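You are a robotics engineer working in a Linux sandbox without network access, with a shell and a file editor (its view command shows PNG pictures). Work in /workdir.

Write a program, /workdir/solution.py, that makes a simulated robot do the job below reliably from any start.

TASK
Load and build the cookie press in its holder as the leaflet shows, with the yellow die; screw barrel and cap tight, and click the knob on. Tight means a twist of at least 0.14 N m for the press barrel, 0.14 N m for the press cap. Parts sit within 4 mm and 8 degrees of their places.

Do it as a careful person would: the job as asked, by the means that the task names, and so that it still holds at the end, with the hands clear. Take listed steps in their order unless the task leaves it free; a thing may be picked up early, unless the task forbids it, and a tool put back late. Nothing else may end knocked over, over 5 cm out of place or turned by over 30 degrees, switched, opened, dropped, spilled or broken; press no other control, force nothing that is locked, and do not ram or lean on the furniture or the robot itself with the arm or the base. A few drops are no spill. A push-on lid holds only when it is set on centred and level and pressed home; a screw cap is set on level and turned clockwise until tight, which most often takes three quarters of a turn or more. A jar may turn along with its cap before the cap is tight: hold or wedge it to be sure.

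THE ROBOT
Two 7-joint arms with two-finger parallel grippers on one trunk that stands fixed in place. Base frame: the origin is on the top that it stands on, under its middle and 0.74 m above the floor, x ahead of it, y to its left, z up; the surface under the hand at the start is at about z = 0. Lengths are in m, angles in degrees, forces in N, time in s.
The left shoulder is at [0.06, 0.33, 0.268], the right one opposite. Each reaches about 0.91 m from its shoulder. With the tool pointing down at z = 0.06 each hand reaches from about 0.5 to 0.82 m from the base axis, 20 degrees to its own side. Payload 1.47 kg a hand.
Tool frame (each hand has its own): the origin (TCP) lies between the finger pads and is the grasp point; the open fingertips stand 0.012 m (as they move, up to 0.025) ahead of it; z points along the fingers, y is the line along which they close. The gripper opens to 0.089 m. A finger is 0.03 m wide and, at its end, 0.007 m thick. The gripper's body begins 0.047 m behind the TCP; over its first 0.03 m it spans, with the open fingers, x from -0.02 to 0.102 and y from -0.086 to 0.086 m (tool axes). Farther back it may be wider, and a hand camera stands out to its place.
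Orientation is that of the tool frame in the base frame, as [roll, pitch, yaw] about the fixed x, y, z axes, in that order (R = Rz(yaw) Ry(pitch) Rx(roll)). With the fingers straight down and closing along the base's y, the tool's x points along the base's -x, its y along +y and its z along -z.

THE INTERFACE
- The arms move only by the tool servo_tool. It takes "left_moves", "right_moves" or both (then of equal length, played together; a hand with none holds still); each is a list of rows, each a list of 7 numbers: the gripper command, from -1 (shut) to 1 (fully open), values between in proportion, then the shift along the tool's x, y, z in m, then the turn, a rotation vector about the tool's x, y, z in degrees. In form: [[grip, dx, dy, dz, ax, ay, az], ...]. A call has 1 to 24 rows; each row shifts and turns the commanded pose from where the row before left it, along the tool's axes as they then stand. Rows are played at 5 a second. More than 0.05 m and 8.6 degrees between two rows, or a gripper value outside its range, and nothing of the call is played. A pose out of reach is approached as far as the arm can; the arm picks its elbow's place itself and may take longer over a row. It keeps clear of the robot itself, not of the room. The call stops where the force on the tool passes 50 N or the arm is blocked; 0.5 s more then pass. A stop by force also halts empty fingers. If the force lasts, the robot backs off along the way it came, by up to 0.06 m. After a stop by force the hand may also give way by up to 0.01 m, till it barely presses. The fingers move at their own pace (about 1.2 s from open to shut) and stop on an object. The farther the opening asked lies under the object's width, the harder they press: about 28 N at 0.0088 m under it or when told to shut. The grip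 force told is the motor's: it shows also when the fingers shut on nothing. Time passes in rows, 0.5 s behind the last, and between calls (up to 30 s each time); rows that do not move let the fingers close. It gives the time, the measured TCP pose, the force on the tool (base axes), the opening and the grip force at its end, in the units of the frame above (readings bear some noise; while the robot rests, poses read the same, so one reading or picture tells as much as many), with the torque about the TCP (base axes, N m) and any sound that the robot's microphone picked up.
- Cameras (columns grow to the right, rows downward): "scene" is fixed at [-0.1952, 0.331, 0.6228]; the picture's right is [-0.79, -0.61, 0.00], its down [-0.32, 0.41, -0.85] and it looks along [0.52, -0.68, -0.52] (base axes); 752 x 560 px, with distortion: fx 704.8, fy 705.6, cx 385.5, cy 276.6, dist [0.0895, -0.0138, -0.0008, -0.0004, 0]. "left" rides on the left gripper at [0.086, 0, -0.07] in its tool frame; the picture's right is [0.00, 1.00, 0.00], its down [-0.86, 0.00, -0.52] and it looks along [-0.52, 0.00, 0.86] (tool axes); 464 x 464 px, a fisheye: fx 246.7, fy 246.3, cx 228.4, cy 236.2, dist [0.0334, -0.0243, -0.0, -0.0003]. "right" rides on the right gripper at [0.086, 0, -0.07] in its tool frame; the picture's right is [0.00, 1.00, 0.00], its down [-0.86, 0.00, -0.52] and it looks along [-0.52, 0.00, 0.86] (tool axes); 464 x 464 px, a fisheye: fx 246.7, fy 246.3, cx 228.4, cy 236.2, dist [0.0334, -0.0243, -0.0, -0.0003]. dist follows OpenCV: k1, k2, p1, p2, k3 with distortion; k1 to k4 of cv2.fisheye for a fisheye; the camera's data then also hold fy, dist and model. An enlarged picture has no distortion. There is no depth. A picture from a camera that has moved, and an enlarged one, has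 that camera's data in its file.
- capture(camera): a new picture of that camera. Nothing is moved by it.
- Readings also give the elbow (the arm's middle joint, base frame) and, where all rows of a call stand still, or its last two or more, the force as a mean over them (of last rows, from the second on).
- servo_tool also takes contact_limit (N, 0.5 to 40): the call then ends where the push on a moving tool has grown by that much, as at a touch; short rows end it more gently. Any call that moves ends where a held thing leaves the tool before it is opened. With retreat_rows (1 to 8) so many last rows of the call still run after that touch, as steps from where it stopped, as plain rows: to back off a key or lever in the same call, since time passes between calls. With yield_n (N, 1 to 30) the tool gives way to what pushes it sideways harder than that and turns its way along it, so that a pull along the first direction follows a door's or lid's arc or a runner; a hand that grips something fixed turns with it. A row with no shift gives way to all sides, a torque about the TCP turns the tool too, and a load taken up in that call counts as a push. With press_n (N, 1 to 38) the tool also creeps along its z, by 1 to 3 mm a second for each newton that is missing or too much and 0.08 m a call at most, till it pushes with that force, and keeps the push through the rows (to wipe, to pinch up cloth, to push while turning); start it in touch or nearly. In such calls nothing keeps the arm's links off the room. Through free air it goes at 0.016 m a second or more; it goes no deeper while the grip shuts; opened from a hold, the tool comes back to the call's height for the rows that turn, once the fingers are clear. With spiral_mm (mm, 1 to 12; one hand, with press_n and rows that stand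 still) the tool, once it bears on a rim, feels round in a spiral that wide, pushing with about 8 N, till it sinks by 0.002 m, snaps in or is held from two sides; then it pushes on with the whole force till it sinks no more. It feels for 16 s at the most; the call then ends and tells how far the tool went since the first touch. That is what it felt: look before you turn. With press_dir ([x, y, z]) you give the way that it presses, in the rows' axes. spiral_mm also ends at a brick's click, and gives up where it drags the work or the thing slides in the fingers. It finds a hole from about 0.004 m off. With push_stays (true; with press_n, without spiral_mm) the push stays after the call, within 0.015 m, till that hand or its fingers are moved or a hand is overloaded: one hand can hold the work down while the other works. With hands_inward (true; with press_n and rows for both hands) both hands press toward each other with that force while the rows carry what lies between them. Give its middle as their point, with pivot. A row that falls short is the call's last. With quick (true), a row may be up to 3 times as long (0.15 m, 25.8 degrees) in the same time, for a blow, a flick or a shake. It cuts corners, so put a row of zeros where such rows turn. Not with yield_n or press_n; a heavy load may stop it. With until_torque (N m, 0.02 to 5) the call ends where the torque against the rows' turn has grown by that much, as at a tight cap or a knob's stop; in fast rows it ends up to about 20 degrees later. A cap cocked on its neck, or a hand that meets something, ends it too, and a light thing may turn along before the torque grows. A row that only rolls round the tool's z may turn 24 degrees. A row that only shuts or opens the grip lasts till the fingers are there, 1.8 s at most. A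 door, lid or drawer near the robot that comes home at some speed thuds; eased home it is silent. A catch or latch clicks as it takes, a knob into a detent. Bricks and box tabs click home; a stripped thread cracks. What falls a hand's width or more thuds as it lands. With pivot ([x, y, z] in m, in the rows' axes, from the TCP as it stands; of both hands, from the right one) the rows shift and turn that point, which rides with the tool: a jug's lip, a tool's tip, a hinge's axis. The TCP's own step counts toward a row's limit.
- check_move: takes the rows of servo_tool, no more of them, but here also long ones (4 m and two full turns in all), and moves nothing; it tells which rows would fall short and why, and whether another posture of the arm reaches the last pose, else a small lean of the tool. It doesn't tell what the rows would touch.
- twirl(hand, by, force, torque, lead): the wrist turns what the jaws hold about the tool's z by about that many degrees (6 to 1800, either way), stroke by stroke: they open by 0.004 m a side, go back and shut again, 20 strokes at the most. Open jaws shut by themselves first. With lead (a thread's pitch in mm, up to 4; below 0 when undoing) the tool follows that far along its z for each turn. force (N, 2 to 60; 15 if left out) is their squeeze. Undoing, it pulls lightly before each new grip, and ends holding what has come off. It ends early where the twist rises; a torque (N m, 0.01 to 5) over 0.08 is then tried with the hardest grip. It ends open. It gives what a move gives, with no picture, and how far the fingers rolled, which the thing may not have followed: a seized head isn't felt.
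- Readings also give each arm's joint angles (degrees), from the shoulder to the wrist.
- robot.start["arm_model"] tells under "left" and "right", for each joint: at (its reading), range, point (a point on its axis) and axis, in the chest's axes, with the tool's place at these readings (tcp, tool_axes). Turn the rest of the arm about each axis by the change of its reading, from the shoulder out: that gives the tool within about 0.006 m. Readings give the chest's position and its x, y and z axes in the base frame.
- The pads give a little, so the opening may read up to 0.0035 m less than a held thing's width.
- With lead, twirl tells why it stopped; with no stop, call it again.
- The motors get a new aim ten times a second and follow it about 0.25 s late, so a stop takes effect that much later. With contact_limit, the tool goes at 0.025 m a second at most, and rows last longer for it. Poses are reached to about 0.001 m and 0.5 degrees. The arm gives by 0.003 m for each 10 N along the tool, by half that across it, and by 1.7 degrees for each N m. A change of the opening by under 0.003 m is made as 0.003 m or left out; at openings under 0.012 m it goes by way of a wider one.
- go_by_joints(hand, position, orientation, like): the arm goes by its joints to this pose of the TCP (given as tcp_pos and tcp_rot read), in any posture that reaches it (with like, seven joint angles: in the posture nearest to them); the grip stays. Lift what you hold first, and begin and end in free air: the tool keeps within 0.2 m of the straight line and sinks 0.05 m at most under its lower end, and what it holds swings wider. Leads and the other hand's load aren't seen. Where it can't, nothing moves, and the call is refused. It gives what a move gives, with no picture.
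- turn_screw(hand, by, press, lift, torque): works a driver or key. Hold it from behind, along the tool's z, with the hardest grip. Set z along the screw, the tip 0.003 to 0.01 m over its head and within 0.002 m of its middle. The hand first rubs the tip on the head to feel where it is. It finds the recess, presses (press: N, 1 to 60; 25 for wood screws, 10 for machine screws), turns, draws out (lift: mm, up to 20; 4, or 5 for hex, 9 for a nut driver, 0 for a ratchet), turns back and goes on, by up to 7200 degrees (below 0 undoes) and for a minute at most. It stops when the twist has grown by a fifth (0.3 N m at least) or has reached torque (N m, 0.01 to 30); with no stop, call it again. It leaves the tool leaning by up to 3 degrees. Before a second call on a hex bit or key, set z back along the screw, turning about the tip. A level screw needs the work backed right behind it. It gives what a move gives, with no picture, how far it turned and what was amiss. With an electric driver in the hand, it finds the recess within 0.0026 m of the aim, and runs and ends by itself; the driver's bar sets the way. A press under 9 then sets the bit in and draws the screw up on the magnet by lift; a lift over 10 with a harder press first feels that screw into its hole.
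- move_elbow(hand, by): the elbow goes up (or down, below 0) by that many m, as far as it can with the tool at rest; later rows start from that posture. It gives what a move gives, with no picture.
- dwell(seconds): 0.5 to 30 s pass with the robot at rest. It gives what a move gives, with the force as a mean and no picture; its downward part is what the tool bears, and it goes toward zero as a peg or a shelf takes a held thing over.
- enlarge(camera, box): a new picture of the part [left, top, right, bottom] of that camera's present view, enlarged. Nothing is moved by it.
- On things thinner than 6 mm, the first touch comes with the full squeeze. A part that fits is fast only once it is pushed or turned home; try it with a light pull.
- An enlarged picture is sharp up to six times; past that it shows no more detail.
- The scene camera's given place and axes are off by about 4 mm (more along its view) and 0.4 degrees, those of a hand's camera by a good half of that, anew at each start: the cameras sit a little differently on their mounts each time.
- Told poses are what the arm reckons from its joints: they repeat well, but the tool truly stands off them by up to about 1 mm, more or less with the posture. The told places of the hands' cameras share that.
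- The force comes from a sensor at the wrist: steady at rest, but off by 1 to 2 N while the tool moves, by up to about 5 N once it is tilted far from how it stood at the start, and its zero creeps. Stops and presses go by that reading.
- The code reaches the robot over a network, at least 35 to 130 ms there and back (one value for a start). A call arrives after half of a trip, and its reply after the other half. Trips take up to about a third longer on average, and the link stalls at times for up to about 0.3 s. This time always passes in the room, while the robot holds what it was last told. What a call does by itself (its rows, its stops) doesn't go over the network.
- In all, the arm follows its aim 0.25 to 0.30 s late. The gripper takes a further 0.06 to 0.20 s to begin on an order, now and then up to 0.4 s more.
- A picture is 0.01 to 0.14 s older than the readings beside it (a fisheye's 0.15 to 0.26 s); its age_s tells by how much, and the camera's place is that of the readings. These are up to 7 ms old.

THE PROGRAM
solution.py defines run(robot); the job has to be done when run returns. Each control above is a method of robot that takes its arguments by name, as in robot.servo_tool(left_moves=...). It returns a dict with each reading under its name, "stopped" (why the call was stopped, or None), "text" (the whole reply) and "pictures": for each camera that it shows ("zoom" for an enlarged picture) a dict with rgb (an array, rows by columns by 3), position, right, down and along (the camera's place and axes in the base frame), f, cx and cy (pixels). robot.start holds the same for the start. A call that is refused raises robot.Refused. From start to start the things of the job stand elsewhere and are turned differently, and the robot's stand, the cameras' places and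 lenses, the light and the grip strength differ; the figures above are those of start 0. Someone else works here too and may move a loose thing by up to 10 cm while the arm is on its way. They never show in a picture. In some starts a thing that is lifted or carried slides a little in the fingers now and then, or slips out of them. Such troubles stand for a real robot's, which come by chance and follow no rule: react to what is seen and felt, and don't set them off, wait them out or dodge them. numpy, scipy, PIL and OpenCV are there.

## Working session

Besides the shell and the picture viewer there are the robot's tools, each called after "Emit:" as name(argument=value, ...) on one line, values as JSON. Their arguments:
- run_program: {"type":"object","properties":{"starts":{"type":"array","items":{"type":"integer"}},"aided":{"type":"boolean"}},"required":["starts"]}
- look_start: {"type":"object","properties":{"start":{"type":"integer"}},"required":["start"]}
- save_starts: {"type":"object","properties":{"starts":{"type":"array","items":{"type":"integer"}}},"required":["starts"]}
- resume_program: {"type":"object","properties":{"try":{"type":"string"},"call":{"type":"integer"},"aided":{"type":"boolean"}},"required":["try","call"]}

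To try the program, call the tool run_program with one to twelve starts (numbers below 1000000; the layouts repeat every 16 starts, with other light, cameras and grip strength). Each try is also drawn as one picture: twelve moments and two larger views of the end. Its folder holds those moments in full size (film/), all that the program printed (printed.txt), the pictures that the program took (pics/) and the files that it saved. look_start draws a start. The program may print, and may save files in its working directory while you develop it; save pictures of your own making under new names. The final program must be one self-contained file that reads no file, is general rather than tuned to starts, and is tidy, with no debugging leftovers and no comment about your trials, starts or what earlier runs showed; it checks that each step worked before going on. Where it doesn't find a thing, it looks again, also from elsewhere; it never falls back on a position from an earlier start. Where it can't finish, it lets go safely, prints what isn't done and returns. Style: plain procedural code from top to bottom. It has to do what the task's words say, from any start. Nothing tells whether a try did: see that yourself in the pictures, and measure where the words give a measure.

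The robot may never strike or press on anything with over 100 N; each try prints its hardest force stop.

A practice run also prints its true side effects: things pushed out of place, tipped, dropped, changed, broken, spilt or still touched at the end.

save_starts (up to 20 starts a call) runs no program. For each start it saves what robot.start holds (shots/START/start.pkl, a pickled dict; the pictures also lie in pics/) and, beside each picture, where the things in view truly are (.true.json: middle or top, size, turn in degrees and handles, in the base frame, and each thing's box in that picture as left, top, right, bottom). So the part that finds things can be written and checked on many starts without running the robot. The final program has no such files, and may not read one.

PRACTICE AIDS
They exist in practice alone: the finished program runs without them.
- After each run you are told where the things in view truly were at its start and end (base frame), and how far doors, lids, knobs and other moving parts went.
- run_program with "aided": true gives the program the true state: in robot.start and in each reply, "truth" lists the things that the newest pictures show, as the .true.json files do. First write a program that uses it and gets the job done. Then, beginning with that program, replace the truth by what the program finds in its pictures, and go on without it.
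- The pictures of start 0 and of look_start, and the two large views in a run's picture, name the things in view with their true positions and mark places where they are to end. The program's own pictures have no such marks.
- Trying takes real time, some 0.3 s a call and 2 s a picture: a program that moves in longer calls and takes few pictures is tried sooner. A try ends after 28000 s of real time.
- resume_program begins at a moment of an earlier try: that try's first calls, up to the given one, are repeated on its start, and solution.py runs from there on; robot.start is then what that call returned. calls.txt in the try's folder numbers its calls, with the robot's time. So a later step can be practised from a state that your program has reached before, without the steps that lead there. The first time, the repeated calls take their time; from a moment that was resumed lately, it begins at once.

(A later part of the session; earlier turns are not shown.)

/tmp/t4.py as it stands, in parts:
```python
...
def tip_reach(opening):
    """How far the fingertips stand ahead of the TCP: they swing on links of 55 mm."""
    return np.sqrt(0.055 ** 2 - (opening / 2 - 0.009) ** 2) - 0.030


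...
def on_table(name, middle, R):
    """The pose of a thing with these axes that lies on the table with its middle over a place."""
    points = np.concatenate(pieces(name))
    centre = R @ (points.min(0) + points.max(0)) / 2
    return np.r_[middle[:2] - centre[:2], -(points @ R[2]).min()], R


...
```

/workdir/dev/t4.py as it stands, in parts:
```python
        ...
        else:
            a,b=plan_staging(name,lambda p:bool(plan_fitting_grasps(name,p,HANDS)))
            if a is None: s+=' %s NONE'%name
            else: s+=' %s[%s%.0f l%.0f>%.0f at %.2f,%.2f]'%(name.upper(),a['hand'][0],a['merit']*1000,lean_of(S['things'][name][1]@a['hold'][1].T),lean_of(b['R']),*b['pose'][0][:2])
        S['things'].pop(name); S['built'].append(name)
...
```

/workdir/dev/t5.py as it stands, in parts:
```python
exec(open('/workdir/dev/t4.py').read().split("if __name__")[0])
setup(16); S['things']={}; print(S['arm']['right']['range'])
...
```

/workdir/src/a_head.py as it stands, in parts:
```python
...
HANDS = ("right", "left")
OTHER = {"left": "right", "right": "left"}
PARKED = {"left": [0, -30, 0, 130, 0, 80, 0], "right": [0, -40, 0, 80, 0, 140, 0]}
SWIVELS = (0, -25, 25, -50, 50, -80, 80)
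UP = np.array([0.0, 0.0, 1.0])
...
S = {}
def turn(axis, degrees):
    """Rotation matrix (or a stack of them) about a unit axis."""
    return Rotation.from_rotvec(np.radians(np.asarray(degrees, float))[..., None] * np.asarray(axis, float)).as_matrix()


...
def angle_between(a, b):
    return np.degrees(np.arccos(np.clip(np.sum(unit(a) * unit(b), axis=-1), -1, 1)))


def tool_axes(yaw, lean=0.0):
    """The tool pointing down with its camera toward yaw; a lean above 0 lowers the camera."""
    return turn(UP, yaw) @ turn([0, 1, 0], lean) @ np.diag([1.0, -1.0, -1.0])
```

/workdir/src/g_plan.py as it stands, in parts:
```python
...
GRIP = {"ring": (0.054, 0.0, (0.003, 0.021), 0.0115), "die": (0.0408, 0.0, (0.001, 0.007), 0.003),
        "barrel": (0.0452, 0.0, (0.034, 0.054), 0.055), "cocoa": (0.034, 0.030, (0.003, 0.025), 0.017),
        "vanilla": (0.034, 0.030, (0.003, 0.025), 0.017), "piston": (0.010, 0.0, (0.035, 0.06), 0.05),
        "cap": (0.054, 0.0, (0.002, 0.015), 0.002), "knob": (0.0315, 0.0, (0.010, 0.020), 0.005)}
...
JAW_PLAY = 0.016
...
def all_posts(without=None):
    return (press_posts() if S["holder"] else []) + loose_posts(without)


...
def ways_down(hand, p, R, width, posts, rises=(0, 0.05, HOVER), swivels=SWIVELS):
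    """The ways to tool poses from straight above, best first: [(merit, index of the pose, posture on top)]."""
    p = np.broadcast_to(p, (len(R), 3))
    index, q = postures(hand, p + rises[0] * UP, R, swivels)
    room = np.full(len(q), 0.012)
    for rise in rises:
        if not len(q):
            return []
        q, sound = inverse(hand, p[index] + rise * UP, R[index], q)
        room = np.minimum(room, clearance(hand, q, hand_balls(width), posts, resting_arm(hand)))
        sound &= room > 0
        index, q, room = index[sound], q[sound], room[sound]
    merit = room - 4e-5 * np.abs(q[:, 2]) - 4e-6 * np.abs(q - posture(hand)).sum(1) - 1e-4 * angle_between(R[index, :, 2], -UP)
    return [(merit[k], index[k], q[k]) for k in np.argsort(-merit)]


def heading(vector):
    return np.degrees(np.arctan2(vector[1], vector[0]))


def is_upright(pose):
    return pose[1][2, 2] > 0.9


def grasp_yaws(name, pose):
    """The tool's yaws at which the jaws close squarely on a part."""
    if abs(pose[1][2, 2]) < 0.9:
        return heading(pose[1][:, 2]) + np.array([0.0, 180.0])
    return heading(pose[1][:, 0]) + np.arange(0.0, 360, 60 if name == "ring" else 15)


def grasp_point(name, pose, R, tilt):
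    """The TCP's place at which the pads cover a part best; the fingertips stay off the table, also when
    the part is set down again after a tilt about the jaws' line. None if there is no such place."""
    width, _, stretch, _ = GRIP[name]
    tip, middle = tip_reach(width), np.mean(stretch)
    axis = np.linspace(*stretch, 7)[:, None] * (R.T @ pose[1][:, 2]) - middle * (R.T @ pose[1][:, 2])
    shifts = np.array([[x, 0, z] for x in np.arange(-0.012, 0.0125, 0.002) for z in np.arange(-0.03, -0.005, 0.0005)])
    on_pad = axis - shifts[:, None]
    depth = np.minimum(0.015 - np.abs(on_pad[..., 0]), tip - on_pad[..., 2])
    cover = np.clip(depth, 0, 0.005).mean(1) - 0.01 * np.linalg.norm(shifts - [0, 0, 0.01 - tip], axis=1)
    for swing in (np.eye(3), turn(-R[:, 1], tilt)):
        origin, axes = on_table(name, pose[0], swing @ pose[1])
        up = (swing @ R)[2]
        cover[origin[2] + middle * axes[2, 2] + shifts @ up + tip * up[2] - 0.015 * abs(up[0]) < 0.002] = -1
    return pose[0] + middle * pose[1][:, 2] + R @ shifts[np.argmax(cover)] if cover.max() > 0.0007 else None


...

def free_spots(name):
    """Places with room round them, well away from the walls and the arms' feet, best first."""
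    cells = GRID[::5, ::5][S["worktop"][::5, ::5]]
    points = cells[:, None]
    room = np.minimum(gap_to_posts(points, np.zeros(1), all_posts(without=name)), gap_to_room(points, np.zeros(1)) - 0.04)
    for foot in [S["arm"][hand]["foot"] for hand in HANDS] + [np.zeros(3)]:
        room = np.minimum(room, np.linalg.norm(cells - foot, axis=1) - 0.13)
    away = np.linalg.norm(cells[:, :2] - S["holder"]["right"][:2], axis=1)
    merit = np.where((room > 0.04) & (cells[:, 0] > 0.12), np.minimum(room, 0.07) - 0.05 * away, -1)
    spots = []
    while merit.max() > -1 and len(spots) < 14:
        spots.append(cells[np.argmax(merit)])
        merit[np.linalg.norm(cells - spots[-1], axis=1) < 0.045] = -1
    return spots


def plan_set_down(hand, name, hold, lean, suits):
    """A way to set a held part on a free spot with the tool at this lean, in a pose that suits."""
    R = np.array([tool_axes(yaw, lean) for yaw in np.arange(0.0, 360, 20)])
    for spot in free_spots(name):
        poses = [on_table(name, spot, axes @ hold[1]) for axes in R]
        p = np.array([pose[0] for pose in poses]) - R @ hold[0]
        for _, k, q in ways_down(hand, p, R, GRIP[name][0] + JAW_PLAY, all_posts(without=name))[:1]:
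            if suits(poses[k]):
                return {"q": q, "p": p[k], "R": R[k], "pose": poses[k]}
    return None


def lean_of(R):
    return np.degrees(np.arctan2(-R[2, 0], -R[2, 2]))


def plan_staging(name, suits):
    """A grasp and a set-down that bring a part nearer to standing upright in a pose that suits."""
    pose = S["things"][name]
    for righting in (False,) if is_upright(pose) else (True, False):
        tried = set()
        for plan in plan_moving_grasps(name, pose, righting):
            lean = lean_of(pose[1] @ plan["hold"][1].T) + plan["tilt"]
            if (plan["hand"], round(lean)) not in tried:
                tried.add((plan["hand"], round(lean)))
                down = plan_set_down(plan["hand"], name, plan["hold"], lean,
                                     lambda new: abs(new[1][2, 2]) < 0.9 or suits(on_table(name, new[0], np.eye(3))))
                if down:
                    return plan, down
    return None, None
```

```bash
cd /workdir; python3 - <<'E'
s=open('src/a_head.py').read()
s=s.replace('"right": [0, -40, 0, 80, 0, 140, 0]','"right": [120, 10, -120, 55, 0, 110, 0]')
open('src/a_head.py','w').write(s)
s=open('src/g_plan.py').read()
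a=s.index('def grasp_point'); b=s.index('def free_spots')
s=s[:a]+'''def grasp_point(name, pose, R, tilt, lowest):
    """How deep the pads can cover a part, and the TCP's place for it. The fingertips keep above the height
    lowest, also when the part is set down again after a tilt about the jaws' line."""
    width, _, stretch, _ = GRIP[name]
    tip, middle = tip_reach(width), np.mean(stretch)
    axis = (np.linspace(*stretch, 7)[:, None] - middle) * (R.T @ pose[1][:, 2])
    shifts = np.stack(np.meshgrid(np.arange(-0.012, 0.0125, 0.002), [0.0], np.arange(-0.03, -0.005, 0.0005)), -1).reshape(-1, 3)
    on_pad = axis - shifts[:, None]
    depth = np.minimum(0.015 - np.abs(on_pad[..., 0]), tip - on_pad[..., 2])
    cover = np.clip(depth, 0, 0.005).mean(1) - 0.01 * np.linalg.norm(shifts - [0, 0, 0.01 - tip], axis=1)
    for swing in (np.eye(3), turn(-R[:, 1], tilt)):
        origin, axes = on_table(name, pose[0], swing @ pose[1])
        up = (swing @ R)[2]
        cover[origin[2] + middle * axes[2, 2] + shifts @ up + tip * up[2] - 0.015 * abs(up[0]) < lowest] = -1
    return cover.max(), pose[0] + middle * pose[1][:, 2] + R @ shifts[np.argmax(cover)]


def plan_grasps(name, pose, grasps, hands, jaw_play=JAW_PLAY):
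    """The ways to take a part by grasps (merit, p, R, tilt to come), best first."""
    plans = []
    width = GRIP[name][0] + jaw_play
    for hand in hands if grasps else ():
        merits, p, R, tilts = (np.array(column) for column in zip(*grasps))
        for merit, k, q in ways_down(hand, p, R, width, all_posts(without=name)):
            plans.append({"merit": merit + merits[k] + 0.003 * (hand == S["active"]), "hand": hand, "q": q,
                          "width": width, "tilt": tilts[k], "hold": (R[k].T @ (pose[0] - p[k]), R[k].T @ pose[1])})
    return sorted(plans, key=lambda plan: -plan["merit"])


def plan_fitting_grasps(name, pose, hands):
    """The ways to take an upright part from straight above, as it is held for fitting."""
    p = pose[0] + (GRIP[name][3] + tip_reach(GRIP[name][0])) * UP
    grasps = [(0.0, p, tool_axes(yaw), 0.0) for yaw in grasp_yaws(name, pose)]
    return plan_grasps(name, pose, grasps, hands) if is_upright(pose) else []


def plan_moving_grasps(name, pose, righting, lowest, jaw_play):
    """The ways to take a part so as to set it down elsewhere; when righting, a quarter turn nearer to upright."""
    grasps = []
    for yaw in grasp_yaws(name, pose):
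        slant = np.degrees(np.arctan2(pose[1][:, 2] @ turn(UP, yaw)[:, 0], pose[1][2, 2]))
        either_way = name in ("barrel", "cocoa", "vanilla") or abs(slant) > 135
        for tilt in (0.0,) if not righting else (90.0, -90.0) if either_way else (-slant,):
            for lean in np.arange(-60.0, 61, 7.5 if righting else 15):
                R = tool_axes(yaw, lean)
                cover, p = grasp_point(name, pose, R, tilt, lowest)
                if abs(lean + tilt) <= 61 and cover > 0.0007:
                    grasps.append((2 * cover - 2e-4 * max(abs(lean), abs(lean + tilt)), p, R, tilt))
    return plan_grasps(name, pose, grasps, HANDS, jaw_play)


'''+s[b:]
a=s.index('def plan_staging')
s=s[:a]+'''def plan_staging(name, suits):
    """A grasp and a set-down that bring a part nearer to standing upright in a pose that suits.

    Where there is no room to right it, it is only moved, at need with the jaws barely open and not so far down.
    """
    pose = S["things"][name]
    manners = [(True, 0.002, JAW_PLAY), (False, 0.002, JAW_PLAY), (False, 0.002, 0.007), (False, 0.017, 0.007)]
    for manner in manners[1:] if is_upright(pose) else manners:
        tried = set()
        for plan in plan_moving_grasps(name, pose, *manner):
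            lean = lean_of(pose[1] @ plan["hold"][1].T) + plan["tilt"]
            if (plan["hand"], round(lean)) not in tried:
                tried.add((plan["hand"], round(lean)))
                if plan_set_down(plan["hand"], name, plan["hold"], lean, suits):
                    return dict(plan, lean=lean)
    return None
'''
s=s.replace('''            if suits(poses[k]):
''','''            if not is_upright(poses[k]) or suits(on_table(name, spot, turn(UP, heading(poses[k][1][:, 0])))):
''')
s=s.replace(''' - 1e-4 * angle_between(R[index, :, 2], -UP)''','')
open('src/g_plan.py','w').write(s)
s=open('dev/t4.py').read()
s=s.replace("a,b=plan_staging(name,lambda p:bool(plan_fitting_grasps(name,p,HANDS)))","a=plan_staging(name,lambda p:bool(plan_fitting_grasps(name,p,HANDS)))").replace("[%s%.0f l%.0f>%.0f at %.2f,%.2f]","[%s%.0f l%.0f>%.0f w%.0f]").replace("lean_of(b['R']),*b['pose'][0][:2])","a['lean'],a['width']*1000)")
open('dev/t4.py','w').write(s)
E
cat src/[a-g]_*.py dev/t4.py > /tmp/t4.py; time python3 /tmp/t4.py
```

```text
16 clutter 23:  ring l8 die r13 BARREL[r14 l-45>45 w61] cocoa l10 vanilla r13 piston r13 cap r13 KNOB[r17 l30>30 w48] 1.0s
17 clutter 19:  ring r12 die r13 BARREL[r13 l-45>45 w61] COCOA[r15 l30>30 w50] vanilla l10 PISTON[r16 l30>30 w26] cap r13 knob r14 1.4s
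18 clutter 22:  RING[r16 l15>15 w70] die r13 BARREL[r14 l-45>45 w61] cocoa r13 vanilla r13 PISTON[r17 l30>30 w26] cap r9 knob r13 1.3s
19 clutter 20:  ring r13 die r13 BARREL[r13 l-45>45 w61] COCOA[l15 l15>15 w50] vanilla r13 piston r13 cap r13 KNOB[r17 l30>30 w48] 1.4s
20 clutter 18:  ring l12 die r13 BARREL[r0 l30>-60 w61] cocoa r13 vanilla r13 piston r13 CAP[l12 l15>15 w70] knob r14 1.1s
21 clutter 19:  ring r12 die l4 BARREL[r13 l-45>45 w61] cocoa r13 vanilla r13 piston r13 cap r13 knob r14 0.7s
22 clutter 21:  ring r14 die r14 BARREL[r10 l30>-60 w61] cocoa l7 VANILLA[r14 l30>30 w50] piston r12 cap r13 knob r14 1.6s
23 clutter 24:  RING[r14 l30>30 w70] die l9 BARREL[r11 l-0>0 w52] cocoa r14 vanilla r13 piston r13 cap r12 KNOB[r19 l15>15 w48] 1.5s
24 clutter 20:  ring r11 die r13 BARREL[r14 l-45>45 w61] cocoa r13 vanilla r13 piston l10 cap r3 KNOB[r18 l15>15 w48] 1.1s
25 clutter 18:  ring r14 die r13 barrel r14 cocoa r13 vanilla r12 piston r13 cap r13 knob r13 0.7s
26 clutter 21:  ring r10 die l7 BARREL[r14 l-45>45 w61] cocoa l5 vanilla r12 piston r12 cap r7 knob l10 0.6s
27 clutter 18:  ring l10 die r13 BARREL[r14 l-45>45 w61] cocoa r13 vanilla l10 piston r13 cap r13 knob l-4 0.6s
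30 clutter 21:  ring l10 die r12 BARREL[r13 l-0>0 w52] cocoa r12 VANILLA[r14 l30>30 w50] piston r14 cap r12 knob l7 1.3s
31 clutter 19:  ring l9 die r14 BARREL[r14 l-45>45 w61] cocoa r13 VANILLA[r15 l30>30 w50] piston r13 cap r13 KNOB[r13 l30>30 w48] 1.5s
real	0m52.274s
user	0m54.663s
sys	0m1.231s
```

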